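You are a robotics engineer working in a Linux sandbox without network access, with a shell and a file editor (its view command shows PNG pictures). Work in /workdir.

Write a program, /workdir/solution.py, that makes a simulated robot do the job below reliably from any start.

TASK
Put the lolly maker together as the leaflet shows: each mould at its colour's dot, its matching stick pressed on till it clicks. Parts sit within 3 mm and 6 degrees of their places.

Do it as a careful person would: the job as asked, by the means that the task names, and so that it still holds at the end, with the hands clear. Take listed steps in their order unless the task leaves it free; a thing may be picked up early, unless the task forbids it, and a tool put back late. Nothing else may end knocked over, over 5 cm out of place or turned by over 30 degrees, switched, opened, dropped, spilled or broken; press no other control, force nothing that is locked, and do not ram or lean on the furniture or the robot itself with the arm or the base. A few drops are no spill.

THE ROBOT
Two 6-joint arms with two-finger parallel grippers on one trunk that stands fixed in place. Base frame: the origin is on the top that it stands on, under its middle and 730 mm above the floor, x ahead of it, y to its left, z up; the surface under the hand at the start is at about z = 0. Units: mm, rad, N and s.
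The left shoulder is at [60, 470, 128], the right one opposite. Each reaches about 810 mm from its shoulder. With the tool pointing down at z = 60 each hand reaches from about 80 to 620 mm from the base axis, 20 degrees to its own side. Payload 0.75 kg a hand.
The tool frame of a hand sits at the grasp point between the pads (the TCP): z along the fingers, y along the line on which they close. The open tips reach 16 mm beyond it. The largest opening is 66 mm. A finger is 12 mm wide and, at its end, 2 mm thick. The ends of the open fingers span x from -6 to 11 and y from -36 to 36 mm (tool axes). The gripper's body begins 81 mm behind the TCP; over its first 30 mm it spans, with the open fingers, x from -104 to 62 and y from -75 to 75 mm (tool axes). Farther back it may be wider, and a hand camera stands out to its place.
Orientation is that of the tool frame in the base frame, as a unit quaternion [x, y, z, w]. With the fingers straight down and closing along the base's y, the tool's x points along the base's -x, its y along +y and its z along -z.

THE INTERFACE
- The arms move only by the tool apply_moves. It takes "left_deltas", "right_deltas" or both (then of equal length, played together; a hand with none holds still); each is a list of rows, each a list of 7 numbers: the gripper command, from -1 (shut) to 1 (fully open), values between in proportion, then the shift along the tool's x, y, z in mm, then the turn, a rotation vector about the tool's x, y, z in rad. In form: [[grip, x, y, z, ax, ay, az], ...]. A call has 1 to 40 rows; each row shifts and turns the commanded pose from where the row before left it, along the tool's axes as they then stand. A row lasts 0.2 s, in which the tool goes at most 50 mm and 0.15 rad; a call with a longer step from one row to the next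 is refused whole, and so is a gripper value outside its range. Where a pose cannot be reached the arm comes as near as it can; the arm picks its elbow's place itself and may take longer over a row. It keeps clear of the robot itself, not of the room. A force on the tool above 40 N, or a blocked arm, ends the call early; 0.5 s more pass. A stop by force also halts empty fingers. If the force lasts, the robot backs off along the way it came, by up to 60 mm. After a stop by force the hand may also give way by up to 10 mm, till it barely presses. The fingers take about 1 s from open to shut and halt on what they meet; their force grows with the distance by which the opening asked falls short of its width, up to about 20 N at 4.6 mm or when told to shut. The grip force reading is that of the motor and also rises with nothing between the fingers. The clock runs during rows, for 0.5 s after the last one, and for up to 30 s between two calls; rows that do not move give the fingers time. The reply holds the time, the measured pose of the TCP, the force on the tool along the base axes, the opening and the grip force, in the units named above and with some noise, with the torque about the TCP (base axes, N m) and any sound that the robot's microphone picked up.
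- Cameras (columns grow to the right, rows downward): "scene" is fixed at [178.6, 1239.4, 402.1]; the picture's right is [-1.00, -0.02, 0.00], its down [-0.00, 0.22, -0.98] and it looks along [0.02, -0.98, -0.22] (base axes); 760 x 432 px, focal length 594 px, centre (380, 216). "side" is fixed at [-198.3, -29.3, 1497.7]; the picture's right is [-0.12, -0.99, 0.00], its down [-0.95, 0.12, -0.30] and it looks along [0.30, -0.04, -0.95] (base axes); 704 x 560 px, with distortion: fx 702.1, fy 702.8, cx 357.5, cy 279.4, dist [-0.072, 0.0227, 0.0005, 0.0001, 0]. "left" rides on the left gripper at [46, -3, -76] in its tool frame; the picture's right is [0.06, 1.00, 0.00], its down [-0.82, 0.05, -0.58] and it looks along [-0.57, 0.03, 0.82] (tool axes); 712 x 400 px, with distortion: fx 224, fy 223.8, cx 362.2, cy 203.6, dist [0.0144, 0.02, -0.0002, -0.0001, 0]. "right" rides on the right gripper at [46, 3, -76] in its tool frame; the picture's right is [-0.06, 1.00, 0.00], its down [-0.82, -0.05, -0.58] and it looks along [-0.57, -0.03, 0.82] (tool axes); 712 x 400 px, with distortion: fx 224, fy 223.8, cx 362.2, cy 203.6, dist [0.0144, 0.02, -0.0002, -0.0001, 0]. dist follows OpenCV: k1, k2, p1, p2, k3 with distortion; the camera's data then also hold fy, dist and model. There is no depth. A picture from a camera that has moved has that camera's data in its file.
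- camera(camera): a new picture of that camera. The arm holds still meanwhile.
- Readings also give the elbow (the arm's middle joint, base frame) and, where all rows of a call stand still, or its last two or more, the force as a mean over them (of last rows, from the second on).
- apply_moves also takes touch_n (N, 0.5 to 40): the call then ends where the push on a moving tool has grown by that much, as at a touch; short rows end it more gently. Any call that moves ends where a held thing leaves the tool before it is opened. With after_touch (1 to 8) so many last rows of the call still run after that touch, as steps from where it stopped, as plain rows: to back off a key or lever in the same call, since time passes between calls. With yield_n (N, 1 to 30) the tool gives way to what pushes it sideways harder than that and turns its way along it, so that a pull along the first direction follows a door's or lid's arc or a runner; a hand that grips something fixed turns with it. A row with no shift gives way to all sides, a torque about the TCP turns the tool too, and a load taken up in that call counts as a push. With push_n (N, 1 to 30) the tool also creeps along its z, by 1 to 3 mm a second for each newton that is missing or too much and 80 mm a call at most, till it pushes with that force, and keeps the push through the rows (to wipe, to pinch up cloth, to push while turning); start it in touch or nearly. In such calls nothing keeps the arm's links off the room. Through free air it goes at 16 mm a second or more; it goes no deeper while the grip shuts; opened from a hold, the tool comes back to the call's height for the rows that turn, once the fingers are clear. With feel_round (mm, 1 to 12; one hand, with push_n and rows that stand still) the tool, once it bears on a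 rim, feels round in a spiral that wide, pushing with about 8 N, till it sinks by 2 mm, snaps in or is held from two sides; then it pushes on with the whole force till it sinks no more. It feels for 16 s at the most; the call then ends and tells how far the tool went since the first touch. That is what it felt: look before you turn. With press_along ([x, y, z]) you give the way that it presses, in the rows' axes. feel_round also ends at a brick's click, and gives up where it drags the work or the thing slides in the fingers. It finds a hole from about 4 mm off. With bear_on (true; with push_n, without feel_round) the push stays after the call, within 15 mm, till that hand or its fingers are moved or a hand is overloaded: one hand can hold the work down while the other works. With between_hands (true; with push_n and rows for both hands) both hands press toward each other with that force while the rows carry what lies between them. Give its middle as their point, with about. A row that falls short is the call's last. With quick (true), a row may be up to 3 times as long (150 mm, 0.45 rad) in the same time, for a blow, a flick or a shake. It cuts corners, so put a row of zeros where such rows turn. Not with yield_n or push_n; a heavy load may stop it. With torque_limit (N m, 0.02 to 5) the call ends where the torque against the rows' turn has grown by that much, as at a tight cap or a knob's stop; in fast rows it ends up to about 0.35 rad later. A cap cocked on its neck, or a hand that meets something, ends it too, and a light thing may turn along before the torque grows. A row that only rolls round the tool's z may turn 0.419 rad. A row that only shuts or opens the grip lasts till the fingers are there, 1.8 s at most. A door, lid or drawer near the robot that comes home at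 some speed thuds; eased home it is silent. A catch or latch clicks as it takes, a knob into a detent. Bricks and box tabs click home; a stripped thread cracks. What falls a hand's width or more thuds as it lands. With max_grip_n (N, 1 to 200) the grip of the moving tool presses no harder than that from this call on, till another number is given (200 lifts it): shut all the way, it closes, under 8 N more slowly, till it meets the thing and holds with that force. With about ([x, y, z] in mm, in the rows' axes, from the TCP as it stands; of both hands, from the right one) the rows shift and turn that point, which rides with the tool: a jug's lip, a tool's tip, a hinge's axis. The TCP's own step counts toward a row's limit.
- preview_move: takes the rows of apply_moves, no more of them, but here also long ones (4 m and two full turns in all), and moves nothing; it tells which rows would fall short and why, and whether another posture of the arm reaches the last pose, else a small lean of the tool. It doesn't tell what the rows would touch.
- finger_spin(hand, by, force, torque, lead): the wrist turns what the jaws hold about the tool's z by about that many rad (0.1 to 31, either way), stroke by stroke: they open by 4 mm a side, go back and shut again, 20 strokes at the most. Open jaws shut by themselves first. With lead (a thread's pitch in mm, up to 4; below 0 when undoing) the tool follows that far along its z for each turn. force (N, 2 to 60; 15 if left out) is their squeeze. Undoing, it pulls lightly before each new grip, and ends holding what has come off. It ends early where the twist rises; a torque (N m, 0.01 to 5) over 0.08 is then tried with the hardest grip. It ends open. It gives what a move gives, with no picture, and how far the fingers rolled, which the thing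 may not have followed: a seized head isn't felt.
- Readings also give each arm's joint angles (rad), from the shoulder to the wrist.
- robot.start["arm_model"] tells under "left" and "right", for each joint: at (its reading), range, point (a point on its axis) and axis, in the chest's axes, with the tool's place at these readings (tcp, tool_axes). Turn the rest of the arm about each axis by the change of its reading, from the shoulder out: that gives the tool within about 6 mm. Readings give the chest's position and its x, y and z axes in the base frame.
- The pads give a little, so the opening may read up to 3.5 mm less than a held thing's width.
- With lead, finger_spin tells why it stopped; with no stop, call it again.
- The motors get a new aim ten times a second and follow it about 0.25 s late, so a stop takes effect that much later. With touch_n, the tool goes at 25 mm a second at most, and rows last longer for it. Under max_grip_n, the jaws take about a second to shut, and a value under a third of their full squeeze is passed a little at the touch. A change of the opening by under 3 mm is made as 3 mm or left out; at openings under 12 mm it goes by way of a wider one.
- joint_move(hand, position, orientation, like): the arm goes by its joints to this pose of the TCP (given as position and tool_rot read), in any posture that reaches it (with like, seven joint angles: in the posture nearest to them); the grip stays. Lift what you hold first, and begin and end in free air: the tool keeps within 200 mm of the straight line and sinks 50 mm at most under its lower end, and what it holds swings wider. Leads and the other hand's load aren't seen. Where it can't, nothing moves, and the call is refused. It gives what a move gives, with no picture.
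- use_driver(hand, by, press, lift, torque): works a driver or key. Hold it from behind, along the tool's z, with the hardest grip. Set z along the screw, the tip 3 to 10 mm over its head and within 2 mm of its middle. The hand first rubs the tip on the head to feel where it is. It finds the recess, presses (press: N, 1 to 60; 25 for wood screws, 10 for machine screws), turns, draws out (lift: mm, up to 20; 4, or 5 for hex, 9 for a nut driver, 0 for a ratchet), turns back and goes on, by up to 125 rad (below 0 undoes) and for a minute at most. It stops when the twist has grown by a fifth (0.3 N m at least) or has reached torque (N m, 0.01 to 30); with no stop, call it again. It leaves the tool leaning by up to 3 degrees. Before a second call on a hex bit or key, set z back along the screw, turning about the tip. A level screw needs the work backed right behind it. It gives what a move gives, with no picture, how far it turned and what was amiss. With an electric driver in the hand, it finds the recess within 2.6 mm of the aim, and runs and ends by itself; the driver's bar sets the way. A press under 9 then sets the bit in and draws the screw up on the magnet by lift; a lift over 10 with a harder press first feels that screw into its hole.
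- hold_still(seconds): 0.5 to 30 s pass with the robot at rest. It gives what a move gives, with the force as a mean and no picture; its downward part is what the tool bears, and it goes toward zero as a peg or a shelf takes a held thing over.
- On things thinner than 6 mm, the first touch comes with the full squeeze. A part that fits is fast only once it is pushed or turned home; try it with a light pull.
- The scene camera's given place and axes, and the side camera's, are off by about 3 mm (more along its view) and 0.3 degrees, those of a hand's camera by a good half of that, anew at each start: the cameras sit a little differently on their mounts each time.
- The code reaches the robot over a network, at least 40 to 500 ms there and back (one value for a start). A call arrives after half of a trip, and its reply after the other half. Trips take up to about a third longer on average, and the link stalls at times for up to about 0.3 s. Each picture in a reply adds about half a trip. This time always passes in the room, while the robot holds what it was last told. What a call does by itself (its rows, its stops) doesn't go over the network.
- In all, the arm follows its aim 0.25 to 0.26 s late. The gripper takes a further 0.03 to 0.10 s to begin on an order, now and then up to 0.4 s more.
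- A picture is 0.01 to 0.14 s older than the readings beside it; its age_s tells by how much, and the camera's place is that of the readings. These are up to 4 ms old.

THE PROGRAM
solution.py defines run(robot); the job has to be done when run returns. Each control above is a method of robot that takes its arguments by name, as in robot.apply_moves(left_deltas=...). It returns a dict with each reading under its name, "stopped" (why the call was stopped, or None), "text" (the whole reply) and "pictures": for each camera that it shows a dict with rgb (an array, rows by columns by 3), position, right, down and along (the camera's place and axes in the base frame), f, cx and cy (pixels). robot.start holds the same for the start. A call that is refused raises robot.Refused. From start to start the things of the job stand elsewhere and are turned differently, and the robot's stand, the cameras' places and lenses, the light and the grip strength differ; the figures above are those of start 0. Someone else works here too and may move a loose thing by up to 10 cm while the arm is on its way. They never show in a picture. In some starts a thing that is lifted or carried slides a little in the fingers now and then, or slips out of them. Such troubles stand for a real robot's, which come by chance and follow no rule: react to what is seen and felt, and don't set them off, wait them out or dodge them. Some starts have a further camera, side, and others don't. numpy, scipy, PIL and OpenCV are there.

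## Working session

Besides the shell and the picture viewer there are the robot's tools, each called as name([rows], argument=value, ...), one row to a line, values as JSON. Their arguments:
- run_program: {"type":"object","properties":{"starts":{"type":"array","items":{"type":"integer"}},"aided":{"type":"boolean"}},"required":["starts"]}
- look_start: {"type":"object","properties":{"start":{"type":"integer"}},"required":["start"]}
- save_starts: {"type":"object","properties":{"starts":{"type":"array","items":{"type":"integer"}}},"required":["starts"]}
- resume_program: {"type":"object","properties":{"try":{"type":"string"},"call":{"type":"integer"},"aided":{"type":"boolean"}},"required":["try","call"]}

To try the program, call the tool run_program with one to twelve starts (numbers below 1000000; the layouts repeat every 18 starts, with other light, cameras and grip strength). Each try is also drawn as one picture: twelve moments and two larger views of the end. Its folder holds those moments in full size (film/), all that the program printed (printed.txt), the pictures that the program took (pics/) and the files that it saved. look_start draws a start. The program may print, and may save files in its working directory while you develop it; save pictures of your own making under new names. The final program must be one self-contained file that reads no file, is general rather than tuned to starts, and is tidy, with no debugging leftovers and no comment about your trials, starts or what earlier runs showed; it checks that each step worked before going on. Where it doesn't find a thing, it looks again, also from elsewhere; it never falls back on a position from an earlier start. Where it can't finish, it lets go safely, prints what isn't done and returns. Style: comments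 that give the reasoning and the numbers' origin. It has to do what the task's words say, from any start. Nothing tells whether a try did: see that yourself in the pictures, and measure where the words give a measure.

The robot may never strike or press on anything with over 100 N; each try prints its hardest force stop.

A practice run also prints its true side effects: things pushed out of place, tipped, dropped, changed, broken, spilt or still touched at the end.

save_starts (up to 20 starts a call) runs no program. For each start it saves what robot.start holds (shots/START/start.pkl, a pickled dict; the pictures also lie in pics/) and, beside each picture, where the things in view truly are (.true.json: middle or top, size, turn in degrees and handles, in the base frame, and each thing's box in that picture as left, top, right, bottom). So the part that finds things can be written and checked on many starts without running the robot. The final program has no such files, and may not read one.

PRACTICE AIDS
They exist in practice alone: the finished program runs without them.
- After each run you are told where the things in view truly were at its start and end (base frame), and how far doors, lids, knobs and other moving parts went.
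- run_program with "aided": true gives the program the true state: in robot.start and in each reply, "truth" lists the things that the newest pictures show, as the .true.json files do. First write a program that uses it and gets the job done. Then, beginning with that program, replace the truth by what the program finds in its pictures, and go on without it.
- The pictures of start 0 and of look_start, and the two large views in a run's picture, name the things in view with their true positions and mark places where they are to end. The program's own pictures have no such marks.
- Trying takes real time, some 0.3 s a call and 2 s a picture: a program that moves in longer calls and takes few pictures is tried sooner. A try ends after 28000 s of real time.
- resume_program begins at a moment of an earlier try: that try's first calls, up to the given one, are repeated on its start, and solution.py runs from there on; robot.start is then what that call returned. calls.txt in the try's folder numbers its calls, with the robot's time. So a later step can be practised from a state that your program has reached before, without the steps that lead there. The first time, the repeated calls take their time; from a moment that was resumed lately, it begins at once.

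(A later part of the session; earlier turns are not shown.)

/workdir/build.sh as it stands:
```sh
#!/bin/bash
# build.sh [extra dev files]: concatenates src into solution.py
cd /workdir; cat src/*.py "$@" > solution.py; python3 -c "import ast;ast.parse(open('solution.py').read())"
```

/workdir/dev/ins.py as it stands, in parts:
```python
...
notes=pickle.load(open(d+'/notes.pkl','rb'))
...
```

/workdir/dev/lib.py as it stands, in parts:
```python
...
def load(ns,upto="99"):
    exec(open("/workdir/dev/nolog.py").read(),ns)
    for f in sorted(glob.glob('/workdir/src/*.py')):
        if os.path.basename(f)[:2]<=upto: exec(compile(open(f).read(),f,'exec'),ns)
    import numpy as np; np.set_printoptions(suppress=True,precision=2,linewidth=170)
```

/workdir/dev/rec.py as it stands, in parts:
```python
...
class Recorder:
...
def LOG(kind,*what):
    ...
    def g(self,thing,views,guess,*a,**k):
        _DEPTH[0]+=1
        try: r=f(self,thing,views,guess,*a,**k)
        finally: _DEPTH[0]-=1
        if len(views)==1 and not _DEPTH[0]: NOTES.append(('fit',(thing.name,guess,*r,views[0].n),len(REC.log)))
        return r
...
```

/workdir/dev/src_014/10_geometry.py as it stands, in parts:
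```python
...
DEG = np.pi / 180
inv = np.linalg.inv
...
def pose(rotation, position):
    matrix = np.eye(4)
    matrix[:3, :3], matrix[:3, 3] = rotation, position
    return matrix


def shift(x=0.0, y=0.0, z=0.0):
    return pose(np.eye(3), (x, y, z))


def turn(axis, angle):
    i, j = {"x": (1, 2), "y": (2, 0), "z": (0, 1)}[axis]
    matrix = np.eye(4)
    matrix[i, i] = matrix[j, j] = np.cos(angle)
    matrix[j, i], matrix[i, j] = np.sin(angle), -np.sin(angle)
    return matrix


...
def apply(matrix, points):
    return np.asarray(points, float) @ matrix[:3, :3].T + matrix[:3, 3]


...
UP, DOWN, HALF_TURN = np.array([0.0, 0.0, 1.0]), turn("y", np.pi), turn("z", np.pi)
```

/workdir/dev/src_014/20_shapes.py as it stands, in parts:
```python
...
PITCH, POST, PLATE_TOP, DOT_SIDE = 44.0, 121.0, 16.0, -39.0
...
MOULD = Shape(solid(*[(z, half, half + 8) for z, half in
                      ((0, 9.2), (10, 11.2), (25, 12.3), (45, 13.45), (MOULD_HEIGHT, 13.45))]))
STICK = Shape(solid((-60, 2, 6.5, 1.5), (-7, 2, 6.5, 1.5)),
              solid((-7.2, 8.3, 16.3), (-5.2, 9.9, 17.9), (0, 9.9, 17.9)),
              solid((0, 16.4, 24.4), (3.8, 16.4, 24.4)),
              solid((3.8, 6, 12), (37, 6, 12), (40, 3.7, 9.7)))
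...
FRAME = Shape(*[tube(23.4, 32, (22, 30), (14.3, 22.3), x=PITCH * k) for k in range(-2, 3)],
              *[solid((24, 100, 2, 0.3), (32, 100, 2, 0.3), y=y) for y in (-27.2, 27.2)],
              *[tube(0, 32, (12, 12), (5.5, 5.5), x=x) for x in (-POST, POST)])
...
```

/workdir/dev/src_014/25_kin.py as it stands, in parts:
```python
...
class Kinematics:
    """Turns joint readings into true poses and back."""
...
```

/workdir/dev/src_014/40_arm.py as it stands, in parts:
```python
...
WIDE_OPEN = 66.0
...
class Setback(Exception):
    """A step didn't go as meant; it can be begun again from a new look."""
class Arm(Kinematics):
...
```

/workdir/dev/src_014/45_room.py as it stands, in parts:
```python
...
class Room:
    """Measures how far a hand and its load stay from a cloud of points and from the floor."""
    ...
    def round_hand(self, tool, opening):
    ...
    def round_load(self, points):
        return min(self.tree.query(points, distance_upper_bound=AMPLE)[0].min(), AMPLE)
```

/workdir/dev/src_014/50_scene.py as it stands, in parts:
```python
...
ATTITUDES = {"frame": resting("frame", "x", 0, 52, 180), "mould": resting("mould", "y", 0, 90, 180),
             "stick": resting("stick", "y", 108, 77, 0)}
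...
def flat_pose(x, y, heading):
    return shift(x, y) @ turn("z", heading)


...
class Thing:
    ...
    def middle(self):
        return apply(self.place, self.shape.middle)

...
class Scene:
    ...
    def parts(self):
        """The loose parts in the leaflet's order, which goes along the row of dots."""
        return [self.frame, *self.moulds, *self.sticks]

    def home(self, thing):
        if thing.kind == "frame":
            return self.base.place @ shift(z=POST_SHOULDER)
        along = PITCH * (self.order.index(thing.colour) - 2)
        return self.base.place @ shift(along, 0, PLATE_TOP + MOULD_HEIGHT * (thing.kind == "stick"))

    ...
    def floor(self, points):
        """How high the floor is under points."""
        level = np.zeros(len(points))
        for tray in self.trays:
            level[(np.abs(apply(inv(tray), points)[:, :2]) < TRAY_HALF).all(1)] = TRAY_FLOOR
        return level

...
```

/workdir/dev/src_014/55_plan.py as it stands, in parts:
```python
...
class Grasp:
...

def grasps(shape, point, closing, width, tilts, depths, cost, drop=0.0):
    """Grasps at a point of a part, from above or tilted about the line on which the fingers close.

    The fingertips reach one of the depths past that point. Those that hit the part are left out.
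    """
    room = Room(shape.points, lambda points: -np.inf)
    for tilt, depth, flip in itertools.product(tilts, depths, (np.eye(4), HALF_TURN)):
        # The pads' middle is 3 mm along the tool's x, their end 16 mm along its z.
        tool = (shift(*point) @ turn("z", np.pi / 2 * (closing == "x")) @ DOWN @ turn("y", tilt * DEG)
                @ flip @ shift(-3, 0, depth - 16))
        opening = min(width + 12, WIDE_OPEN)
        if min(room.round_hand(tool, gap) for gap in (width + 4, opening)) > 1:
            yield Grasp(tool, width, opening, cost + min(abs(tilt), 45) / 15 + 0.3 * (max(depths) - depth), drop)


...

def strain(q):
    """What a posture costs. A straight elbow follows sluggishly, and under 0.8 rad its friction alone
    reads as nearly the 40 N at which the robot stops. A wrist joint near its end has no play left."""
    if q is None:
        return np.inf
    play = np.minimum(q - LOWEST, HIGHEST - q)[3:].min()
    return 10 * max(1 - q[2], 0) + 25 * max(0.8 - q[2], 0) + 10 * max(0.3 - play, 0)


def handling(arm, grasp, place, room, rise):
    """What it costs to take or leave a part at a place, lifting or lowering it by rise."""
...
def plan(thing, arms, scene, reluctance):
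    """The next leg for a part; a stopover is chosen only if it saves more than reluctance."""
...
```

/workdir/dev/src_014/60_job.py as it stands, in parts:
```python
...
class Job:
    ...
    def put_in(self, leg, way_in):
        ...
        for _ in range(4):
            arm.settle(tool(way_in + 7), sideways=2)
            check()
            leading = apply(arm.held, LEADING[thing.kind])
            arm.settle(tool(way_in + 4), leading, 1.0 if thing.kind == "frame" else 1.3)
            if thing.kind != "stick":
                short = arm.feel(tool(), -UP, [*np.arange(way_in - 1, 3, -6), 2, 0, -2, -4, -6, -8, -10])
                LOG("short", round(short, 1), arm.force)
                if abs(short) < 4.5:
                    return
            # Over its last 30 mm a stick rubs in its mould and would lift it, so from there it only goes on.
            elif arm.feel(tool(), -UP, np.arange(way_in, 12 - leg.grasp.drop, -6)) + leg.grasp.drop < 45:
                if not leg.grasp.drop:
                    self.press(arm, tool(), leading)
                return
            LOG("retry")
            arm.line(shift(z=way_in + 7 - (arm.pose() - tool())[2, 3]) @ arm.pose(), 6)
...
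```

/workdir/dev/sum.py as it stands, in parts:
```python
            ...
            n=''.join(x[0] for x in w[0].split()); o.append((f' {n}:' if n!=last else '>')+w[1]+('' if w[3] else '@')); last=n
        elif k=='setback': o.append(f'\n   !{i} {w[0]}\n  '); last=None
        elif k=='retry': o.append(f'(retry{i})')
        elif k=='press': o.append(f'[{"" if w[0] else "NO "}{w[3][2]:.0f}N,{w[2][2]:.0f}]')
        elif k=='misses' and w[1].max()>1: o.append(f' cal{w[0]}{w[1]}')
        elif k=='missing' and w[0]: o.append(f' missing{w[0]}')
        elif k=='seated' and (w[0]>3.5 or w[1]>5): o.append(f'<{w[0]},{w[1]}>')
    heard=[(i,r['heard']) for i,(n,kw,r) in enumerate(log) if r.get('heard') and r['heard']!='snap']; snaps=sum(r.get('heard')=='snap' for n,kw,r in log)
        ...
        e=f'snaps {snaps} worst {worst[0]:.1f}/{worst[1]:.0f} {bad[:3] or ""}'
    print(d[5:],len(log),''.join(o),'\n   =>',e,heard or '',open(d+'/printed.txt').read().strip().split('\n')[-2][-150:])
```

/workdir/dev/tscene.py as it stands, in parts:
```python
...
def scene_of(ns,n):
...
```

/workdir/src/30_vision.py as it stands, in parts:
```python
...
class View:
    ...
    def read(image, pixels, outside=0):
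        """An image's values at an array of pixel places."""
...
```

```bash
cd /workdir && python3 dev/ins.py runs/015_start5 604 614 m | cut -c1-190; python3 dev/ins.py runs/015_start4 146 172 m | grep -v "settle" | cut -c1-150
```

```text
604 settle 2 [[0.4, 1.6, 0.2]]
604 fit green stick n167 sh0.96 moved 0.5/1.9 z16.4 -0.9,-0.4,-0.5 ax1.6 ro0.3
605   r rows2 [138.8 -58.4  37.3] F[ 7. 23. -3.] o35.6 g0.0  
606   r rows1 [136.7 -60.2  31.9] F[ 6. 20. -3.] o35.6 g0.0  
607   r rows2 [134.2 -63.7  25.2] F[ 6. 21. -4.] o35.6 g0.1  
608   r rows1 [133.5 -66.1  22.9] F[ 7. 21. -4.] o35.6 g0.1  
609   r rows1 [131.7 -66.6  19.7] F[ 6. 22. -4.] o35.6 g0.2  
610 settle 0 [[-0.1, 0.4, 0.1]]
610   r rows3 [131.2 -67.   19.4] F[ 6. 20. -0.] o22.7 g31.2  
611   r rows11 [129.7 -65.9  96.5] F[-0. -2. -0.] o0.0 g24.3 stopped in row 11 (right hand): the held thing left the tool; the commanded pose is now the measured one 
612 setback stopped in row 11 (right hand): the held thing left the tool; the commanded pose is now the measured one
612   r rows3 [129.7 -65.9  96.5] F[-0. -2. -0.] o35.9 g0.1  
613   r rows10 [128.8 -66.2 176.8] F[-0. -1. -9.] o35.9 g0.0  
614   r rows0 [129.3 -65.7 175.1] F[-0. -1.  2.] o35.9 g0.1  
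146   r rows2 [281.4 -97.6  95.7] F[2. 3. 5.] o58.2 g21.6  
147   r rows2 [282.1 -97.9  90.8] F[3. 3. 7.] o58.2 g20.6  
148   r rows1 [281.6 -98.8  83.7] F[2. 3. 6.] o58.2 g21.7  
149   r rows1 [282.  -98.1  77.5] F[1. 2. 5.] o58.2 g20.8  
150   r rows1 [282.5 -99.   70.9] F[0. 2. 6.] o58.2 g20.8  
151   r rows1 [282.3 -98.5  68.9] F[1. 4. 8.] o58.2 g20.4  
152   r rows1 [282.3 -98.6  67.9] F[2. 2. 9.] o58.2 g20.6  
153   r rows1 [282.6 -98.1  65.4] F[2. 3. 9.] o58.2 g21.3  
154   r rows1 [282.4 -98.   64.9] F[ 1.  1. 10.] o58.2 g20.1  
155   r rows1 [283.  -97.9  64.1] F[ 4.  4. 19.] o58.2 g20.9  
156 short -4.5 [ 3.6  3.5 18.8]
156 retry 
156   r rows13 [281.5 -97.1  99. ] F[ -0.  -1. -10.] o56.6 g20.5  
157   r rows2 [281.2 -97.8 102.7] F[ -0.  -2. -10.] o56.6 g20.6  
158 fit frame n674 sh0.62 moved 2.5/1.1 z73.0 1.2,-0.6,-3.0 ax1.5 ro1.0
158 fit base n143 sh1.00 moved 0.1/0.0 z0.0 -0.2,-0.5,0.0 ax0.0 ro0.4
159   r rows3 [282.  -98.   98.1] F[ -7. -12.  -3.] o56.6 g21.0  
160   r rows2 [281.4 -98.1  92.2] F[1. 3. 6.] o56.6 g21.5  
161   r rows2 [281.3 -98.2  88.6] F[2. 3. 6.] o56.6 g20.1  
162   r rows1 [282.5 -98.2  81.9] F[2. 4. 6.] o56.6 g20.7  
163   r rows1 [282.6 -98.   75.4] F[2. 3. 5.] o56.6 g20.9  
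164   r rows1 [282.5 -98.9  67.9] F[4. 3. 5.] o56.6 g20.4  
165   r rows1 [282.2 -98.6  65.4] F[4. 3. 6.] o56.6 g20.7  
166   r rows1 [282.4 -98.2  65.3] F[3. 4. 6.] o56.6 g20.4  
167   r rows1 [282.3 -98.5  63.6] F[3. 3. 8.] o56.6 g20.2  
168   r rows1 [282.  -98.9  61.6] F[ 3.  3. 12.] o56.6 g20.0  
169   r rows1 [282.  -98.9  60.8] F[ 4.  4. 18.] o56.3 g20.3  
170 short -5.3 [ 3.6  4.1 17.8]
170 retry 
170   r rows14 [281.3 -99.8  96.7] F[ 1. -1. -9.] o56.3 g20.2  
171   r rows1 [281.5 -99.5  99.1] F[ -0.  -0. -10.] o56.3 g19.9  
172 fit frame n663 sh0.65 moved 2.2/0.2 z71.7 1.8,-0.8,-2.3 ax0.9 ro0.3
172 fit base n145 sh1.00 moved 0.4/0.0 z0.2 0.5,-0.8,0.2 ax0.0 ro0.4
```

```bash
cd /workdir && python3 - <<'EOF'
s=open('src/55_plan.py').read()
a=s.index('def grasps('); b=s.index('def strain(')
s=s[:a]+'''def grasps(shape, point, widths, closings, tilts, depths, cost, drop=0.0):
    """Grasps at a point of a part, where it has round ends and these widths along x and y.

    The fingers close at an angle from y, are tilted about that line from straight above, and reach
    one of the depths past the point. Grasps in which the hand would hit the part are left out.
    """
    room = Room(shape.points, lambda points: -np.inf)
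    for closing, tilt, depth, flip in itertools.product(closings, tilts, depths, (np.eye(4), HALF_TURN)):
        # The pads' middle is 3 mm along the tool's x, their end 16 mm along its z.
        tool = (shift(*point) @ turn("z", closing * DEG) @ DOWN @ turn("y", tilt * DEG)
                @ flip @ shift(-3, 0, depth - 16))
        width = widths[0] + (widths[1] - widths[0]) * np.cos(closing * DEG)
        opening = min(width + 12, WIDE_OPEN)
        if min(room.round_hand(tool, gap) for gap in (width + 4, opening)) > 1:
            yield Grasp(tool, width, opening, cost + min(abs(tilt), 45) / 15 + 0.3 * (max(depths) - depth), drop)


def both_ways(*angles):
    return sorted({sign * angle for angle in angles for sign in (1, -1)})


# Fingers close on the flat sides or on the round ends. Closing askew holds less well, but lets the
# hand lean away from something tall that a part has fallen beside.
SIDES, ENDS, ASKEW = (90,), (0,), both_ways(15, 30)
MOUTH, HANDLE, CAP, BLADE = (26.9, 42.9), (12, 24), (32.8, 48.8), (4, 13)
GRASPS = {
    # The fingers go into two rings and hold the one between, so the long frame can't see-saw.
    "frame": [grasp for k in (0, 1, -1) for grasp in grasps(
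        FRAME, (PITCH * k, 0, 28), (59.4, 59.4), SIDES, both_ways(0, 15, 30, 45), (9,), 8 * abs(k))],
    "mould": [*grasps(MOULD, (0, 0, 66), MOUTH, SIDES, both_ways(0, 15, 30), (12,), 0),
              *grasps(MOULD, (0, 0, 66), MOUTH, ENDS, both_ways(0, 15, 30, 45, 60, 75, 90), (10, 7), 2),
              *grasps(MOULD, (0, 0, 66), MOUTH, ASKEW, both_ways(60, 90), (8, 6), 12, np.nan),
              *grasps(MOULD, (0, 0, 25), (24.6, 40.6), ENDS, both_ways(90, 115, 135), (8,), 8, np.nan),
              *grasps(MOULD, (0, 0, 25), (24.6, 40.6), ASKEW, both_ways(90, 120), (8, 6), 14, np.nan)],
    # Only a hand that comes along a stick can press it home. One that comes from the side leaves it
    # in its mould at a height at which the hand still clears the other moulds.
    "stick": [*grasps(STICK, (0, 0, 14), HANDLE, SIDES, both_ways(0, 15, 30), (8,), 0),
              *grasps(STICK, (0, 0, 14), HANDLE, ENDS, both_ways(0, 15, 30), (8,), 2),
              *grasps(STICK, (0, 0, 16), HANDLE, ENDS, both_ways(45, 57, 63, 70, 77), (7, 5.5, 4), 3, 16),
              *grasps(STICK, (0, 0, 24), HANDLE, ENDS, both_ways(90, 105), (6, 4), 3, 16),
              *grasps(STICK, (0, 0, 31), HANDLE, ENDS, both_ways(108, 120), (5,), 5, np.nan),
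              *grasps(STICK, (0, 0, 2), CAP, ENDS, both_ways(75, 90, 108, 120, 135), (8,), 7, np.nan),
              *grasps(STICK, (0, 0, 2), CAP, ASKEW, both_ways(75, 108, 135), (8, 6), 14, np.nan),
              *grasps(STICK, (0, 0, 14), HANDLE, ASKEW, both_ways(75, 100), (6,), 14, np.nan),
              *[grasp for z, cost in ((-18, 2), (-28, 2), (-42, 4)) for grasp in grasps(
                  STICK, (0, 0, z), BLADE, ENDS, both_ways(75, 90, 105, 120, 135), (11, 7), cost, np.nan)],
              *grasps(STICK, (0, 0, -22), BLADE, ASKEW, both_ways(75, 105, 135), (10, 7), 12, np.nan)]}


'''+s[b:]
open('src/55_plan.py','w').write(s)
s=open('src/60_job.py').read()
s=s.replace('if abs(short) < 4.5:','if short < 4.5:')
open('src/60_job.py','w').write(s)
EOF
cat dev/tscene.py; cat > dev/q5.py <<'EOF'
# q5.py kind count seed: random landing poses; is there a grasp / a whole chain?
import sys,time; sys.path.insert(0,'dev'); import lib,tscene; lib.load(globals(),'55')
kind,count=sys.argv[1],int(sys.argv[2]); rng=np.random.default_rng(int(sys.argv[3])); chain=len(sys.argv)>4
print({k:len(v) for k,v in GRASPS.items()}); bad=0; only=0; legs=Counter()
for t in range(count):
    n=int(rng.integers(18)); start,sc=tscene.scene_of(globals(),n); arms=[Kinematics(start,s) for s in('right','left')]
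    k=int(rng.integers(5)); th=sc.frame if kind=='frame' else (sc.moulds if kind=='mould' else sc.sticks)[k]
    for o in sc.parts()[:sc.parts().index(th)]: o.place=sc.home(o)
    b=sc.base.place; th.place=None; room=sc.room()
    while True:
        att=ATTITUDES[kind][1 if kind!='stick' else int(rng.random()<.25)]
        xy=b[:2,3]+rng.normal(size=2)*[90,200]
        if not(90<xy[0]<500): continue
        p=flat_pose(*xy,rng.random()*6.283)@shift(*-apply(att,th.shape.middle)*[1,1,0])@att
        p=shift(z=sc.floor(apply(p,th.shape.points)).max())@p
        loc=apply(inv(b),apply(p,th.shape.points))
        if room.round_load(apply(p,th.shape.points))>2 and not np.any((abs(loc[:,0])<137)&(abs(loc[:,1])<50)): break
    th.place=p; room=sc.room(th)
    ok=[g for a in arms for g in GRASPS[kind] if handling(a,g,p,room,70)<np.inf]
    loc=apply(inv(b),th.middle()).round()
    if not ok: bad+=1; print('none',n,k,xy.round(),loc[:2],round(np.degrees(np.arctan2(p[1,2],p[0,2]))))
    elif min(g.cost for g in ok)>12: only+=1
    if ok and chain:
        for j in range(5):
            try: leg=plan(th,arms,sc,4+6*j)
            except Setback as e: print('chain',n,k,xy.round(),loc[:2],j,e); j=9; break
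            th.place=leg.goal
            if leg.final: break
        legs[j+1]+=1
print(kind,'no grasp',bad,'askew only',only,'of',count,dict(legs))
EOF
(python3 dev/q5.py stick 150 0 > /tmp/a.txt &  python3 dev/q5.py mould 150 0 > /tmp/b.txt; wait); cat /tmp/a.txt /tmp/b.txt
```

```text
# scenes from the saved truth, for dry runs of the planner
import pickle,json,glob,numpy as np,truth
def scene_of(ns,n):
    start=pickle.load(open(f'/workdir/shots/{n}/start.pkl','rb')); T={}
    for f in glob.glob(f'/workdir/shots/{n}/pics/*.true.json'):
        J=json.load(open(f))
        for t in (J if isinstance(J,list) else J['things']):
            k,p=truth.true_pose(ns,t); T[k or t['name']]=p if k else t
    sc=ns['Scene'](); sc.set_order(tuple(ns['HUES'])); fp=ns['flat_pose']; D=np.pi/180
    for th in [sc.base,sc.frame]+sc.moulds+sc.sticks: th.place=T.get(th.name)
    g=lambda k:[v for kk,v in T.items() if k in kk][0]
    sc.trays=[fp(*g(k)['centre'][:2],(g(k)['yaw']+90)*D) for k in('parts tray','fittings tray')]
    L=g('leaflet'); leaf=fp(*L['centre'][:2],(L['yaw']+90)*D)@ns['shift'](-96)
    sc.fixtures=np.vstack([ns['ROBOT'],ns['apply'](leaf,ns['LEAFLET']),*(ns['apply'](t,ns['RIM'].points) for t in sc.trays)])
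    sc.holders.place=sc.trays[1]; sc.before_leaflet=True
    return start,sc
{'frame': 30, 'mould': 202, 'stick': 418}
stick no grasp 0 askew only 5 of 150 {}
{'frame': 30, 'mould': 202, 'stick': 418}
none 4 1 [252. 192.] [-292.  -28.] -136
none 6 3 [ 295. -359.] [259.  15.] -99
none 5 3 [ 263. -383.] [283. -17.] -64
none 0 4 [ 192. -104.] [  4. -88.] -89
none 13 2 [366. -61.] [-90.  81.] 98
none 3 2 [480. -11.] [ 11. 200.] 88
none 12 2 [ 306. -367.] [267.  26.] 49
none 1 1 [ 299. -371.] [274. -18.] 5
mould no grasp 8 askew only 0 of 150 {}
```

```bash
cd /workdir && python3 - <<'EOF'
s=open('src/55_plan.py').read()
s=s.replace('MOUTH, ASKEW, both_ways(60, 90), (8, 6), 12, np.nan)','MOUTH, both_ways(12, 20), both_ways(60, 90), (5, 2.5), 12, np.nan)')
s=s.replace('''              *grasps(MOULD, (0, 0, 25), (24.6, 40.6), ASKEW, both_ways(90, 120), (8, 6), 14, np.nan)],''','''              *grasps(MOULD, (0, 0, 40), (26.3, 42.3), both_ways(12, 20), both_ways(90, 120), (5, 2.5), 14, np.nan)],''')
open('src/55_plan.py','w').write(s)
EOF
cat > dev/slip.py <<'EOF'

# ---- dev only: lets carried things fall at random moments, to practise the recovery ----
MAXSET = 22
_RNG = None; _SLIPS = Counter(); _STATE = {'arm': None}
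_play = Arm.play; _bring = Job.bring_over
def _slip_play(self, commands, **o):
    if _STATE['arm'] is self and len(commands) > 3:
        _STATE['arm'] = None
        k = int(_RNG.integers(1, len(commands) + 1)) if _RNG.random() < .7 else len(commands)
        _play(self, commands[:k], **o)
        LOG('drop', self.load.name, self.pose()[:3, 3].round())
        w = self.opening; self.asked_opening = min(w + 14, 66); _play(self, [self.command] * 4)
        self.asked_opening = 0; _play(self, [self.command] * 4)
        raise Setback('slip')
    _play(self, commands, **o)
def _slip_bring(self, arm, goal, height):
    global _RNG
    if _RNG is None: _RNG = np.random.default_rng(int(abs(REC.start['left_position'][0]) * 10) + SLIPSEED)
    if _SLIPS[arm.load.name] < 1 and _RNG.random() < .5:
        _SLIPS[arm.load.name] += 1; _STATE['arm'] = arm
    try: _bring(self, arm, goal, height)
    finally: _STATE['arm'] = None
Arm.play = _slip_play; Job.bring_over = _slip_bring; SLIPSEED = 1
_print = print
def print(*a):
    if not str(a[0]).startswith('Looking'): _print(*a)
EOF
python3 - <<'EOF'
s=open('/workdir/dev/sum.py').read()
s=s.replace("        elif k=='setback': o.append(f'\\n   !{i} {w[0]}\\n  '); last=None","        elif k=='drop': o.append(f' DROP{i}{w[1].astype(int).tolist()}'); last=None\n        elif k=='setback' and w[0]=='slip': pass\n        elif k=='setback': o.append(f' !!{i} {w[0][:75]}!!'); last=None")
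s=s.replace("""        elif k=='press': o.append(f'[{"" if w[0] else "NO "}{w[3][2]:.0f}N,{w[2][2]:.0f}]')""","""        elif k=='press' and (not w[0] or w[3][2]>24): o.append(f'[{"" if w[0] else "NO "}{w[3][2]:.0f}N,{w[2][2]:.0f}]')""")
s=s.replace("(w[0]>3.5 or w[1]>5)","(w[0]>4.5 or w[1]>7)")
open('/workdir/dev/sum.py','w').write(s)
EOF
(python3 dev/q5.py mould 150 0 > /tmp/b.txt & python3 dev/q5.py stick 25 1 chain > /tmp/a.txt; wait); cat /tmp/a.txt /tmp/b.txt; ./build.sh dev/rec.py dev/slip.py
```

```text
{'frame': 30, 'mould': 202, 'stick': 418}
stick no grasp 0 askew only 0 of 25 {2: 13, 1: 12}
{'frame': 30, 'mould': 202, 'stick': 418}
none 1 1 [ 299. -371.] [274. -18.] 5
mould no grasp 1 askew only 7 of 150 {}
```

run_program(starts=[11,12,13,14,15,16,17], aided=true)

```text
start 11: the program ran to its end; ended at 2620 s after 2054 calls; force stops 0; side effects: none; picture: runs/016_start11/film.png
truly, at the start (base frame, mm): lolly maker base middle [280.0, -100.0, 32.0], turned -90.0 degrees; lolly frame middle [404.0, 87.0, 19.0], turned -93.0 degrees; red lolly mould middle [311.0, 178.0, 46.0], turned -90.0 degrees; orange lolly mould middle [148.0, 323.0, 41.0], turned 48.0 degrees; yellow lolly mould middle [159.0, 160.0, 41.0], turned 162.0 degrees; green lolly mould middle [302.0, 247.0, 46.0], turned 34.0 degrees; purple lolly mould middle [238.0, 222.0, 46.0], turned -107.0 degrees; red lolly stick middle [230.0, -420.0, 25.0], turned 41.0 degrees; orange lolly stick middle [230.0, -603.0, 25.0], turned 134.0 degrees; yellow lolly stick middle [420.0, -388.0, 25.0], turned 100.0 degrees; green lolly stick middle [282.0, -326.0, 24.0], turned 29.0 degrees; purple lolly stick middle [315.0, -503.0, 25.0], turned 90.0 degrees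; lolly maker parts tray middle [336.0, 233.0, 5.0], turned -90.0 degrees; lolly maker leaflet middle [603.0, -91.0, 133.0], turned -89.0 degrees; lolly maker fittings tray middle [333.0, -454.0, 36.0], turned -89.0 degrees
truly, at the end (base frame, mm): lolly maker base middle [280.0, -100.0, 32.0], turned -90.0 degrees; lolly frame middle [281.0, -100.0, 52.0], turned -90.0 degrees; red lolly mould middle [282.0, -12.0, 57.0], turned 90.0 degrees; orange lolly mould middle [281.0, -56.0, 57.0], turned -90.0 degrees; yellow lolly mould middle [281.0, -101.0, 57.0], turned 91.0 degrees; green lolly mould middle [281.0, -145.0, 57.0], turned 90.0 degrees; purple lolly mould middle [280.0, -187.0, 59.0], turned -87.0 degrees; red lolly stick middle [281.0, -12.0, 89.0], turned 90.0 degrees; orange lolly stick middle [273.0, -597.0, 25.0], turned 164.0 degrees; yellow lolly stick middle [420.0, -388.0, 25.0], turned 100.0 degrees; green lolly stick middle [282.0, -326.0, 24.0], turned 29.0 degrees; purple lolly stick middle [315.0, -503.0, 25.0], turned 90.0 degrees; lolly maker fittings tray middle [333.0, -454.0, 36.0], turned -89.0 degrees; lolly maker parts tray middle [337.0, 233.0, 5.0], turned -90.0 degrees
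ntimeError: too many setbacks

calls 2055 cpu 185

start 12: the program ran to its end; ended at 1970 s after 1319 calls; force stops 0; side effects: none; picture: runs/016_start12/film.png
truly, at the start (base frame, mm): lolly maker base middle [280.0, -100.0, 32.0], turned -90.0 degrees; lolly frame middle [411.0, 310.0, 19.0], turned -75.0 degrees; red lolly mould middle [325.0, 126.0, 46.0], turned 125.0 degrees; orange lolly mould middle [211.0, 300.0, 46.0], turned -82.0 degrees; yellow lolly mould middle [152.0, 129.0, 41.0], turned -3.0 degrees; green lolly mould middle [305.0, 270.0, 46.0], turned -90.0 degrees; purple lolly mould middle [262.0, 166.0, 46.0], turned 87.0 degrees; red lolly stick middle [249.0, -461.0, 25.0], turned 108.0 degrees; orange lolly stick middle [274.0, -571.0, 22.0], turned 143.0 degrees; yellow lolly stick middle [419.0, -383.0, 25.0], turned 47.0 degrees; green lolly stick middle [218.0, -325.0, 25.0], turned -102.0 degrees; purple lolly stick middle [430.0, -513.0, 24.0], turned 28.0 degrees; lolly maker parts tray middle [330.0, 215.0, 5.0], turned -90.0 degrees; lolly maker leaflet middle [600.0, -130.0, 133.0], turned -88.0 degrees; lolly maker fittings tray middle [323.0, -438.0, 36.0], turned -93.0 degrees
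truly, at the end (base frame, mm): lolly maker base middle [280.0, -100.0, 32.0], turned -90.0 degrees; lolly frame middle [280.0, -100.0, 52.0], turned 90.0 degrees; red lolly mould middle [280.0, -12.0, 57.0], turned -88.0 degrees; orange lolly mould middle [280.0, -56.0, 57.0], turned -91.0 degrees; yellow lolly mould middle [279.0, -100.0, 57.0], turned 90.0 degrees; green lolly mould middle [279.0, -144.0, 57.0], turned 91.0 degrees; purple lolly mould middle [280.0, -187.0, 57.0], turned 89.0 degrees; red lolly stick middle [281.0, -12.0, 88.0], turned 90.0 degrees; orange lolly stick middle [280.0, -56.0, 89.0], turned -90.0 degrees; yellow lolly stick middle [279.0, -100.0, 89.0], turned 91.0 degrees; green lolly stick middle [280.0, -144.0, 89.0], turned -90.0 degrees; purple lolly stick middle [280.0, -187.0, 89.0], turned -91.0 degrees; lolly maker fittings tray middle [323.0, -438.0, 36.0], turned -93.0 degrees; lolly maker parts tray middle [330.0, 215.0, 5.0], turned -90.0 degrees
The lolly maker is put together.
calls 1320 cpu 145

start 13: the program ran to its end; ended at 8339 s after 3816 calls; force stops 0; side effects: none; picture: runs/016_start13/film.png
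truly, at the start (base frame, mm): lolly maker base middle [283.0, -149.0, 32.0], turned -91.0 degrees; lolly frame middle [494.0, 234.0, 19.0], turned 12.0 degrees; red lolly mould middle [318.0, 167.0, 46.0], turned -90.0 degrees; orange lolly mould middle [245.0, 300.0, 46.0], turned -178.0 degrees; yellow lolly mould middle [247.0, 87.0, 46.0], turned 151.0 degrees; green lolly mould middle [317.0, 277.0, 46.0], turned -90.0 degrees; purple lolly mould middle [233.0, 236.0, 46.0], turned -55.0 degrees; red lolly stick middle [264.0, -436.0, 22.0], turned -16.0 degrees; orange lolly stick middle [237.0, -548.0, 25.0], turned -127.0 degrees; yellow lolly stick middle [421.0, -407.0, 25.0], turned -105.0 degrees; green lolly stick middle [213.0, -339.0, 25.0], turned -50.0 degrees; purple lolly stick middle [343.0, -503.0, 25.0], turned -170.0 degrees; lolly maker parts tray middle [343.0, 222.0, 5.0], turned -90.0 degrees; lolly maker leaflet middle [610.0, -89.0, 133.0], turned -92.0 degrees; lolly maker fittings tray middle [330.0, -465.0, 36.0], turned -91.0 degrees
truly, at the end (base frame, mm): lolly maker base middle [283.0, -149.0, 32.0], turned -91.0 degrees; lolly frame middle [283.0, -149.0, 52.0], turned 89.0 degrees; red lolly mould middle [318.0, 167.0, 46.0], turned -90.0 degrees; orange lolly mould middle [245.0, 300.0, 46.0], turned -178.0 degrees; yellow lolly mould middle [247.0, 87.0, 46.0], turned 151.0 degrees; green lolly mould middle [317.0, 277.0, 46.0], turned -90.0 degrees; purple lolly mould middle [233.0, 236.0, 46.0], turned -55.0 degrees; red lolly stick middle [264.0, -436.0, 22.0], turned -16.0 degrees; orange lolly stick middle [237.0, -548.0, 25.0], turned -127.0 degrees; yellow lolly stick middle [421.0, -407.0, 25.0], turned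 -105.0 degrees; green lolly stick middle [213.0, -339.0, 25.0], turned -50.0 degrees; purple lolly stick middle [343.0, -503.0, 25.0], turned -170.0 degrees; lolly maker fittings tray middle [330.0, -465.0, 36.0], turned -91.0 degrees
ntimeError: too many setbacks

calls 3817 cpu 751

start 14: the program ran to its end; ended at 9987 s after 4068 calls; force stops 0; side effects: none; picture: runs/016_start14/film.png
truly, at the start (base frame, mm): lolly maker base middle [280.0, -100.0, 32.0], turned -90.0 degrees; lolly frame middle [469.0, 243.0, 19.0], turned -48.0 degrees; red lolly mould middle [305.0, 160.0, 46.0], turned -90.0 degrees; orange lolly mould middle [213.0, 325.0, 46.0], turned 4.0 degrees; yellow lolly mould middle [288.0, 84.0, 46.0], turned 144.0 degrees; green lolly mould middle [305.0, 270.0, 46.0], turned -90.0 degrees; purple lolly mould middle [157.0, 187.0, 41.0], turned 78.0 degrees; red lolly stick middle [209.0, -437.0, 24.0], turned -137.0 degrees; orange lolly stick middle [215.0, -610.0, 20.0], turned -25.0 degrees; yellow lolly stick middle [327.0, -401.0, 25.0], turned 159.0 degrees; green lolly stick middle [142.0, -314.0, 20.0], turned 120.0 degrees; purple lolly stick middle [300.0, -507.0, 25.0], turned 82.0 degrees; lolly maker parts tray middle [330.0, 215.0, 5.0], turned -90.0 degrees; lolly maker leaflet middle [595.0, -100.0, 133.0], turned -90.0 degrees; lolly maker fittings tray middle [309.0, -431.0, 36.0], turned -89.0 degrees
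truly, at the end (base frame, mm): lolly maker base middle [280.0, -100.0, 32.0], turned -90.0 degrees; lolly frame middle [281.0, -100.0, 52.0], turned -90.0 degrees; red lolly mould middle [305.0, 160.0, 46.0], turned -90.0 degrees; orange lolly mould middle [213.0, 325.0, 46.0], turned 4.0 degrees; yellow lolly mould middle [288.0, 84.0, 46.0], turned 144.0 degrees; green lolly mould middle [305.0, 270.0, 46.0], turned -90.0 degrees; purple lolly mould middle [157.0, 187.0, 41.0], turned 78.0 degrees; red lolly stick middle [209.0, -437.0, 24.0], turned -137.0 degrees; orange lolly stick middle [215.0, -610.0, 20.0], turned -25.0 degrees; yellow lolly stick middle [327.0, -401.0, 25.0], turned 159.0 degrees; green lolly stick middle [142.0, -314.0, 20.0], turned 120.0 degrees; purple lolly stick middle [300.0, -507.0, 25.0], turned 82.0 degrees; lolly maker fittings tray middle [309.0, -431.0, 36.0], turned -89.0 degrees
ntimeError: too many setbacks

calls 4069 cpu 807

start 15: the program ran to its end; ended at 1764 s after 1164 calls; force stops 0; side effects: none; picture: runs/016_start15/film.png
truly, at the start (base frame, mm): lolly maker base middle [280.0, -100.0, 32.0], turned -90.0 degrees; lolly frame middle [440.0, 163.0, 19.0], turned -97.0 degrees; red lolly mould middle [340.0, 157.0, 46.0], turned -152.0 degrees; orange lolly mould middle [267.0, 315.0, 46.0], turned -105.0 degrees; yellow lolly mould middle [150.0, 125.0, 41.0], turned -63.0 degrees; green lolly mould middle [333.0, 276.0, 46.0], turned -63.0 degrees; purple lolly mould middle [206.0, 232.0, 46.0], turned 21.0 degrees; red lolly stick middle [226.0, -448.0, 25.0], turned -29.0 degrees; orange lolly stick middle [213.0, -534.0, 25.0], turned -73.0 degrees; yellow lolly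 stick middle [379.0, -304.0, 26.0], turned 75.0 degrees; green lolly stick middle [162.0, -272.0, 20.0], turned -86.0 degrees; purple lolly stick middle [316.0, -469.0, 25.0], turned -145.0 degrees; lolly maker parts tray middle [330.0, 215.0, 5.0], turned -90.0 degrees; lolly maker leaflet middle [604.0, -96.0, 133.0], turned -89.0 degrees; lolly maker fittings tray middle [308.0, -443.0, 36.0], turned -95.0 degrees
truly, at the end (base frame, mm): lolly maker base middle [280.0, -100.0, 32.0], turned -90.0 degrees; lolly frame middle [281.0, -100.0, 52.0], turned -90.0 degrees; red lolly mould middle [280.0, -12.0, 57.0], turned -90.0 degrees; orange lolly mould middle [280.0, -55.0, 57.0], turned -89.0 degrees; yellow lolly mould middle [280.0, -100.0, 57.0], turned 89.0 degrees; green lolly mould middle [280.0, -144.0, 57.0], turned -90.0 degrees; purple lolly mould middle [281.0, -187.0, 57.0], turned 91.0 degrees; red lolly stick middle [281.0, -12.0, 88.0], turned 90.0 degrees; orange lolly stick middle [280.0, -55.0, 88.0], turned -89.0 degrees; yellow lolly stick middle [280.0, -100.0, 88.0], turned -89.0 degrees; green lolly stick middle [280.0, -144.0, 89.0], turned 90.0 degrees; purple lolly stick middle [281.0, -187.0, 89.0], turned -90.0 degrees; lolly maker fittings tray middle [308.0, -443.0, 36.0], turned -95.0 degrees; lolly maker parts tray middle [330.0, 215.0, 5.0], turned -90.0 degrees
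The lolly maker is put together.
calls 1165 cpu 118

start 16: the program ran to its end; ended at 4013 s after 2087 calls; force stops 0; side effects: none; picture: runs/016_start16/film.png
truly, at the start (base frame, mm): lolly maker base middle [285.0, -103.0, 32.0], turned -90.0 degrees; lolly frame middle [475.0, 285.0, 16.0], turned 104.0 degrees; red lolly mould middle [327.0, 148.0, 46.0], turned 135.0 degrees; orange lolly mould middle [220.0, 331.0, 46.0], turned -80.0 degrees; yellow lolly mould middle [242.0, 124.0, 46.0], turned -54.0 degrees; green lolly mould middle [324.0, 304.0, 46.0], turned 174.0 degrees; purple lolly mould middle [146.0, 253.0, 41.0], turned -124.0 degrees; red lolly stick middle [237.0, -428.0, 25.0], turned -71.0 degrees; orange lolly stick middle [273.0, -509.0, 22.0], turned -126.0 degrees; yellow lolly stick middle [396.0, -396.0, 25.0], turned -141.0 degrees; green lolly stick middle [217.0, -365.0, 25.0], turned 147.0 degrees; purple lolly stick middle [418.0, -475.0, 25.0], turned -140.0 degrees; lolly maker parts tray middle [330.0, 215.0, 5.0], turned -90.0 degrees; lolly maker leaflet middle [609.0, -109.0, 133.0], turned -91.0 degrees; lolly maker fittings tray middle [316.0, -437.0, 36.0], turned -82.0 degrees
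truly, at the end (base frame, mm): lolly maker base middle [285.0, -103.0, 32.0], turned -90.0 degrees; lolly frame middle [285.0, -103.0, 52.0], turned -90.0 degrees; red lolly mould middle [285.0, -14.0, 57.0], turned -89.0 degrees; orange lolly mould middle [284.0, -58.0, 57.0], turned -90.0 degrees; yellow lolly mould middle [286.0, -102.0, 57.0], turned -89.0 degrees; green lolly mould middle [285.0, -148.0, 57.0], turned 90.0 degrees; purple lolly mould middle [285.0, -192.0, 57.0], turned -90.0 degrees; red lolly stick middle [285.0, -14.0, 88.0], turned 91.0 degrees; orange lolly stick middle [284.0, -58.0, 88.0], turned 91.0 degrees; yellow lolly stick middle [285.0, -102.0, 88.0], turned -90.0 degrees; green lolly stick middle [286.0, -147.0, 89.0], turned -88.0 degrees; purple lolly stick middle [285.0, -192.0, 89.0], turned -90.0 degrees; lolly maker fittings tray middle [316.0, -437.0, 36.0], turned -82.0 degrees; lolly maker parts tray middle [330.0, 215.0, 5.0], turned -90.0 degrees
The lolly maker is put together.
calls 2088 cpu 216

start 17: the program ran to its end; ended at 1928 s after 1529 calls; force stops 0; side effects: none; picture: runs/016_start17/film.png
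truly, at the start (base frame, mm): lolly maker base middle [280.0, -100.0, 32.0], turned -90.0 degrees; lolly frame middle [409.0, 282.0, 19.0], turned -99.0 degrees; red lolly mould middle [314.0, 164.0, 46.0], turned -89.0 degrees; orange lolly mould middle [260.0, 328.0, 46.0], turned -89.0 degrees; yellow lolly mould middle [245.0, 113.0, 46.0], turned 87.0 degrees; green lolly mould middle [311.0, 274.0, 46.0], turned -89.0 degrees; purple lolly mould middle [237.0, 180.0, 46.0], turned -163.0 degrees; red lolly stick middle [212.0, -405.0, 25.0], turned -56.0 degrees; orange lolly stick middle [246.0, -574.0, 27.0], turned 99.0 degrees; yellow lolly stick middle [355.0, -379.0, 25.0], turned 151.0 degrees; green lolly stick middle [243.0, -335.0, 25.0], turned -52.0 degrees; purple lolly stick middle [391.0, -501.0, 25.0], turned 2.0 degrees; lolly maker parts tray middle [338.0, 220.0, 5.0], turned -89.0 degrees; lolly maker leaflet middle [596.0, -101.0, 133.0], turned -89.0 degrees; lolly maker fittings tray middle [331.0, -419.0, 36.0], turned -90.0 degrees
truly, at the end (base frame, mm): lolly maker base middle [280.0, -100.0, 32.0], turned -90.0 degrees; lolly frame middle [280.0, -99.0, 52.0], turned -90.0 degrees; red lolly mould middle [280.0, -11.0, 57.0], turned -91.0 degrees; orange lolly mould middle [280.0, -56.0, 57.0], turned 90.0 degrees; yellow lolly mould middle [280.0, -99.0, 57.0], turned 90.0 degrees; green lolly mould middle [279.0, -143.0, 57.0], turned -90.0 degrees; purple lolly mould middle [280.0, -187.0, 57.0], turned -88.0 degrees; red lolly stick middle [281.0, -11.0, 88.0], turned 90.0 degrees; orange lolly stick middle [281.0, -56.0, 89.0], turned -89.0 degrees; yellow lolly stick middle [281.0, -99.0, 88.0], turned -89.0 degrees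; green lolly stick middle [280.0, -143.0, 89.0], turned -88.0 degrees; purple lolly stick middle [281.0, -187.0, 88.0], turned -89.0 degrees; lolly maker fittings tray middle [331.0, -419.0, 36.0], turned -90.0 degrees; lolly maker parts tray middle [338.0, 220.0, 5.0], turned -89.0 degrees
The lolly maker is put together.
calls 1530 cpu 132
```

```bash
cd /workdir && python3 - <<'EOF'
s=open('/workdir/dev/sum.py').read()
s=s.replace("    print(d[5:],len(log),''.join(o),","    import re; keys=[re.sub(r'\\d+','',x) for x in o]; o=[x for j,x in enumerate(o) if not(('!!' in x or 'missing' in x) and keys[:j].count(keys[j])>=2)]\n    print(d[5:],len(log),''.join(o)[:1100],")
s=s.replace("heard or ''","Counter(h for i,h in heard) or ''")
open('/workdir/dev/sum.py','w').write(s)
EOF
python3 dev/sum.py 016
```

```text
016_start11 2055  f:Lx0@>Rx0 rm:Lx0 DROP172[301, 45, 183] rm:Ly90@ !!247 the red mould didn't come down to the table!! rm:Ly90@ !!338 the red mould didn't come down to the table!! rm:Ly90@ rm:Ly90@ rm:Ly90@ rm:Ly90@ rm:Ly90@ rm:Ly90@ rm:Ly90@ rm:Ly90@>Lx0 om:Ly15 ym:Ly30 gm:Ly30 pm:Ry45<4.1,7.4> rs:Rby105@ DROP1276[395, -56, 95] rs:Ly70>Rx0 os:Rby105@ !!1401 the orange stick doesn't sit in the fingers as it did!! !!1410 the orange stick didn't come down to the table!! os:Ry57 !!1471 something holds up the fingers on their way to the orange stick!! os:Ry57 !!1544 something holds up the fingers on their way to the orange stick!! os:Ry57 os:Ry63 os:Ry63 os:Ry63 os:Ry57 os:Ry57 os:Ry57 
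   => snaps 1 worst 544.7/120 ['purple mould 2.2/9', 'orange stick 544.7/120', 'yellow stick 326.4/108'] Counter({'thud': 1}) 
016_start12 1320  f:Lx0@ DROP113[123, -56, 95] f:Rx0 rm:Lx0 om:Ly15 DROP246[279, -60, 194] om:Ry0 ym:Ly30 DROP338[280, -103, 194] ym:Ry0 gm:Ly30 DROP428[365, 133, 207] gm:Ly60@>Ry0 pm:Ry45 DROP555[319, 15, 208] pm:Lx0@>Ry0 rs:Rby120@ DROP685[413, -52, 87] rs:Ly70>Rx0 os:Rby105@ DROP810[414, -60, 88] os:Rby90@>Ry63>Rx0 ys:Ry70 DROP962[324, -147, 214] ys:Ry63>Rx0 gs:Rby120@ DROP1085[213, -263, 140] gs:Rby105@>Ry77>Rx0 ps:Ry77>Rx0 
   => snaps 5 worst 1.4/3  Counter({'thud': 4}) The lolly maker is put together.
016_start13 3817  f:Lx0@>Rx0 DROP140[290, -146, 148] missing['frame'] missing['frame'] !!329 the frame isn't in sight!! !!513 the frame isn't in sight!! !!2643 no hand can take the frame!! !!2693 no hand can take the frame!! 
   => snaps 0 worst 475.6/126 ['red mould 230.7/1', 'orange mould 407.0/87', 'yellow mould 239.0/62']  
016_start14 4069  f:Lx0@>Rx0 DROP140[283, -104, 152] missing['frame'] missing['frame'] !!328 the frame isn't in sight!! !!512 the frame isn't in sight!! 
   => snaps 0 worst 561.9/122 ['red mould 174.2/0', 'orange mould 387.0/86', 'yellow mould 184.5/54']  
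016_start15 1165  f:Lx0@>Rx0 rm:Lx0 DROP168[337, 101, 169] rm:Lx0 om:Ly15 DROP268[279, -54, 189] om:Ry0 ym:Ry15 gm:Ly30 DROP392[278, -131, 240] gm:Ry0 pm:Lx0@>Ry0 DROP507[284, -184, 190] pm:Ry0 rs:Rby105@ DROP594[416, -82, 86] rs:Ly70>Rx0 os:Ry63>Rx0 ys:Ry70>Rx0 gs:Rby105@ DROP837[161, -257, 204] gs:Rby120@>Ry70>Rx0 ps:Rby120@>Ry77 !!1005 there is no clear way!! ps:Ry77>Rx0 
   => snaps 5 worst 1.7/1  Counter({'thud': 3}) The lolly maker is put together.
016_start16 2088  f:Lx0@>Rx0 rm:Lx0 om:Ly15 ym:Ry45 DROP244[281, -107, 232] ym:Ry0 gm:Ly30 pm:Lx0@>Ry0 DROP406[288, -178, 188] missing['purple mould'] missing['purple mould'] !!594 the purple mould isn't in sight!! !!781 the purple mould isn't in sight!! pm:Ry0 rs:Rby105@>Ly70 DROP1348[289, 1, 228] missing['red stick'] rs:Rx0 os:Rby90@ DROP1510[459, -126, 122] os:Ry63>Rx0 ys:Rby120@>Ry63>Rx0 gs:Ry70 !!1715 something holds up the fingers on their way to the green stick!! gs:Ry77 DROP1793[290, -155, 222] gs:Rx0 ps:Rby105@>Ry77 DROP1922[317, -164, 241] ps:Ry70>Rx0 
   => snaps 4 worst 1.4/2  Counter({'thud': 1, 'snap, thud': 1}) The lolly maker is put together.
016_start17 1530  f:Lx0@ DROP113[382, 232, 165] f:Lx0@>Rx0 rm:Lx0 DROP241[283, -11, 186] rm:Ry0 !!308 the base isn't where it was!! rm:Ly0 om:Ly15 DROP405[254, 331, 184] om:Ly60@>Ry0 ym:Ry30 gm:Ry30 DROP570[320, 188, 174] gm:Ry30 pm:Lx0@>Ry0 DROP703[280, -187, 195] pm:Ry0 rs:Rby120@ DROP804[424, -60, 84] rs:Ly70>Rx0 os:Rby120@ DROP931[469, -278, 122] os:Rby90@>Ry63>Rx0 ys:Ry105@>Ry63 DROP1114[415, -53, 105] ys:Lby135@>Ry63>Rx0 gs:Rby120@>Ry70>Rx0 ps:Ry77 DROP1362[407, -427, 140] ps:Ry70>Rx0 
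   => snaps 5 worst 1.4/2  Counter({'thud': 4}) The lolly maker is put together.
```

```bash
cd /workdir && python3 dev/ins.py runs/016_start11 222 250 m | grep -v settle | cut -c1-150; python3 - <<'EOF'
import pickle,numpy as np
np.set_printoptions(precision=2,suppress=True)
N=pickle.load(open('/workdir/runs/016_start11/notes.pkl','rb'))
print([(i,w[0],w[1]) for k,w,i in N if k=='leg' and 'purple m' in w[0]])
w=[w for k,w,i in N if k=='leg' and i>200][0]; print(w[4],w[4]@w[5])
EOF
```

```text
222   l rows4 [334.2 510.2 225.6] F[-12.  -1.  -6.] o66.1 g0.1  
224   l rows4 [370.  510.  224.6] F[13.  1.  5.] o66.1 g0.1  
226 again purple stick 314 0.99
226 again green stick 394 0.95
226 again yellow stick 383 0.97
226 again orange stick 285 0.96
226 again red stick 340 0.97
226 again purple mould 257 0.99
226 again green mould 278 0.99
226 again yellow mould 267 0.99
226 again orange mould 257 0.81
226 again frame 2280 0.83
226 missing []
226 LEG red mould Ly90 20.9 False
226   l rows16 [325.2 141.2 102.5] F[-9. 11. -2.] o55.1 g0.0  
227 fit red mould n110 sh0.99 moved 3.7/1.3 z25.1 1.1,-1.8,2.0 ax162.9 ro15.9
228   l rows7 [323.7 134.5  57.1] F[ 2. -2.  6.] o55.1 g0.0  
229   l rows1 [322.6 135.7  54.5] F[1. 0. 3.] o55.1 g0.1  
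230 fit red mould n142 sh0.99 moved 1.6/0.2 z24.6 2.0,-0.7,1.4 ax162.9 ro15.8
231   l rows2 [324.  136.3  49.1] F[ 2. -2.  6.] o55.1 g0.1  
232   l rows2 [322.5 135.5  41.7] F[ 1. -3.  6.] o55.1 g0.0  
233   l rows1 [322.5 135.2  36.9] F[ 1. -2.  6.] o55.1 g0.0  
234   l rows2 [322.8 135.2  30.2] F[ 2. -3.  6.] o55.1 g0.0  
235   l rows1 [322.7 135.3  27.1] F[-1.  2.  4.] o55.1 g0.1  
236   l rows3 [323.6 134.3  27.2] F[ 6. -6.  8.] o41.9 g20.8  
237   l rows14 [323.8 134.  106.8] F[-1.  1. -9.] o41.9 g20.8  
238 fit red mould n135 sh0.97 moved 0.5/1.4 z103.3 1.2,0.2,0.3 ax169.6 ro8.3
239   l rows40 [406.6 123.1 174.8] F[ 3. -2.  6.] o41.9 g20.8  
240   l rows3 [419.6 127.9 133. ] F[ 4. -2.  6.] o41.9 g21.1  
241 fit red mould n138 sh0.89 moved 0.8/1.5 z64.5 1.4,-0.8,4.5 ax0.7 ro0.3
242   l rows7 [420.  128.1  86. ] F[-10.   3.   6.] o41.9 g21.0  
243   l rows2 [418.4 127.9  77.6] F[ 3. -1.  6.] o41.9 g21.0  
244   l rows2 [419.2 128.3  77.7] F[ 3. -0.  6.] o41.9 g21.7  
245   l rows2 [418.9 128.3  77.5] F[-4. -0. 12.] o41.9 g20.6  
246   l rows1 [418.8 128.3  76.5] F[-7.  2. 16.] o41.9 g20.5  
247 setback the red mould didn't come down to the table
247   l rows14 [420.4 128.7 151.5] F[ -1.   0. -10.] o41.9 g21.3  
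248   l rows38 [320.7 134.6 135.7] F[ 0.  0. -7.] o41.8 g20.9  
249   l rows6 [323.6 133.6 100.8] F[ 2. -2.  5.] o41.8 g20.7  
250   l rows1 [322.3 133.5  93.5] F[ 3. -1.  5.] o41.8 g20.9  
[(1214, 'purple mould', 'Ry45')]
[[ -0.     1.     0.   420.  ]
 [ -1.    -0.     0.   120.  ]
 [  0.     0.     1.     2.85]
 [  0.     0.     0.     1.  ]] [[ -0.     1.    -0.   420.  ]
 [ -0.    -0.    -1.   129.  ]
 [ -1.     0.     0.    71.85]
 [  0.     0.     0.     1.  ]]
```

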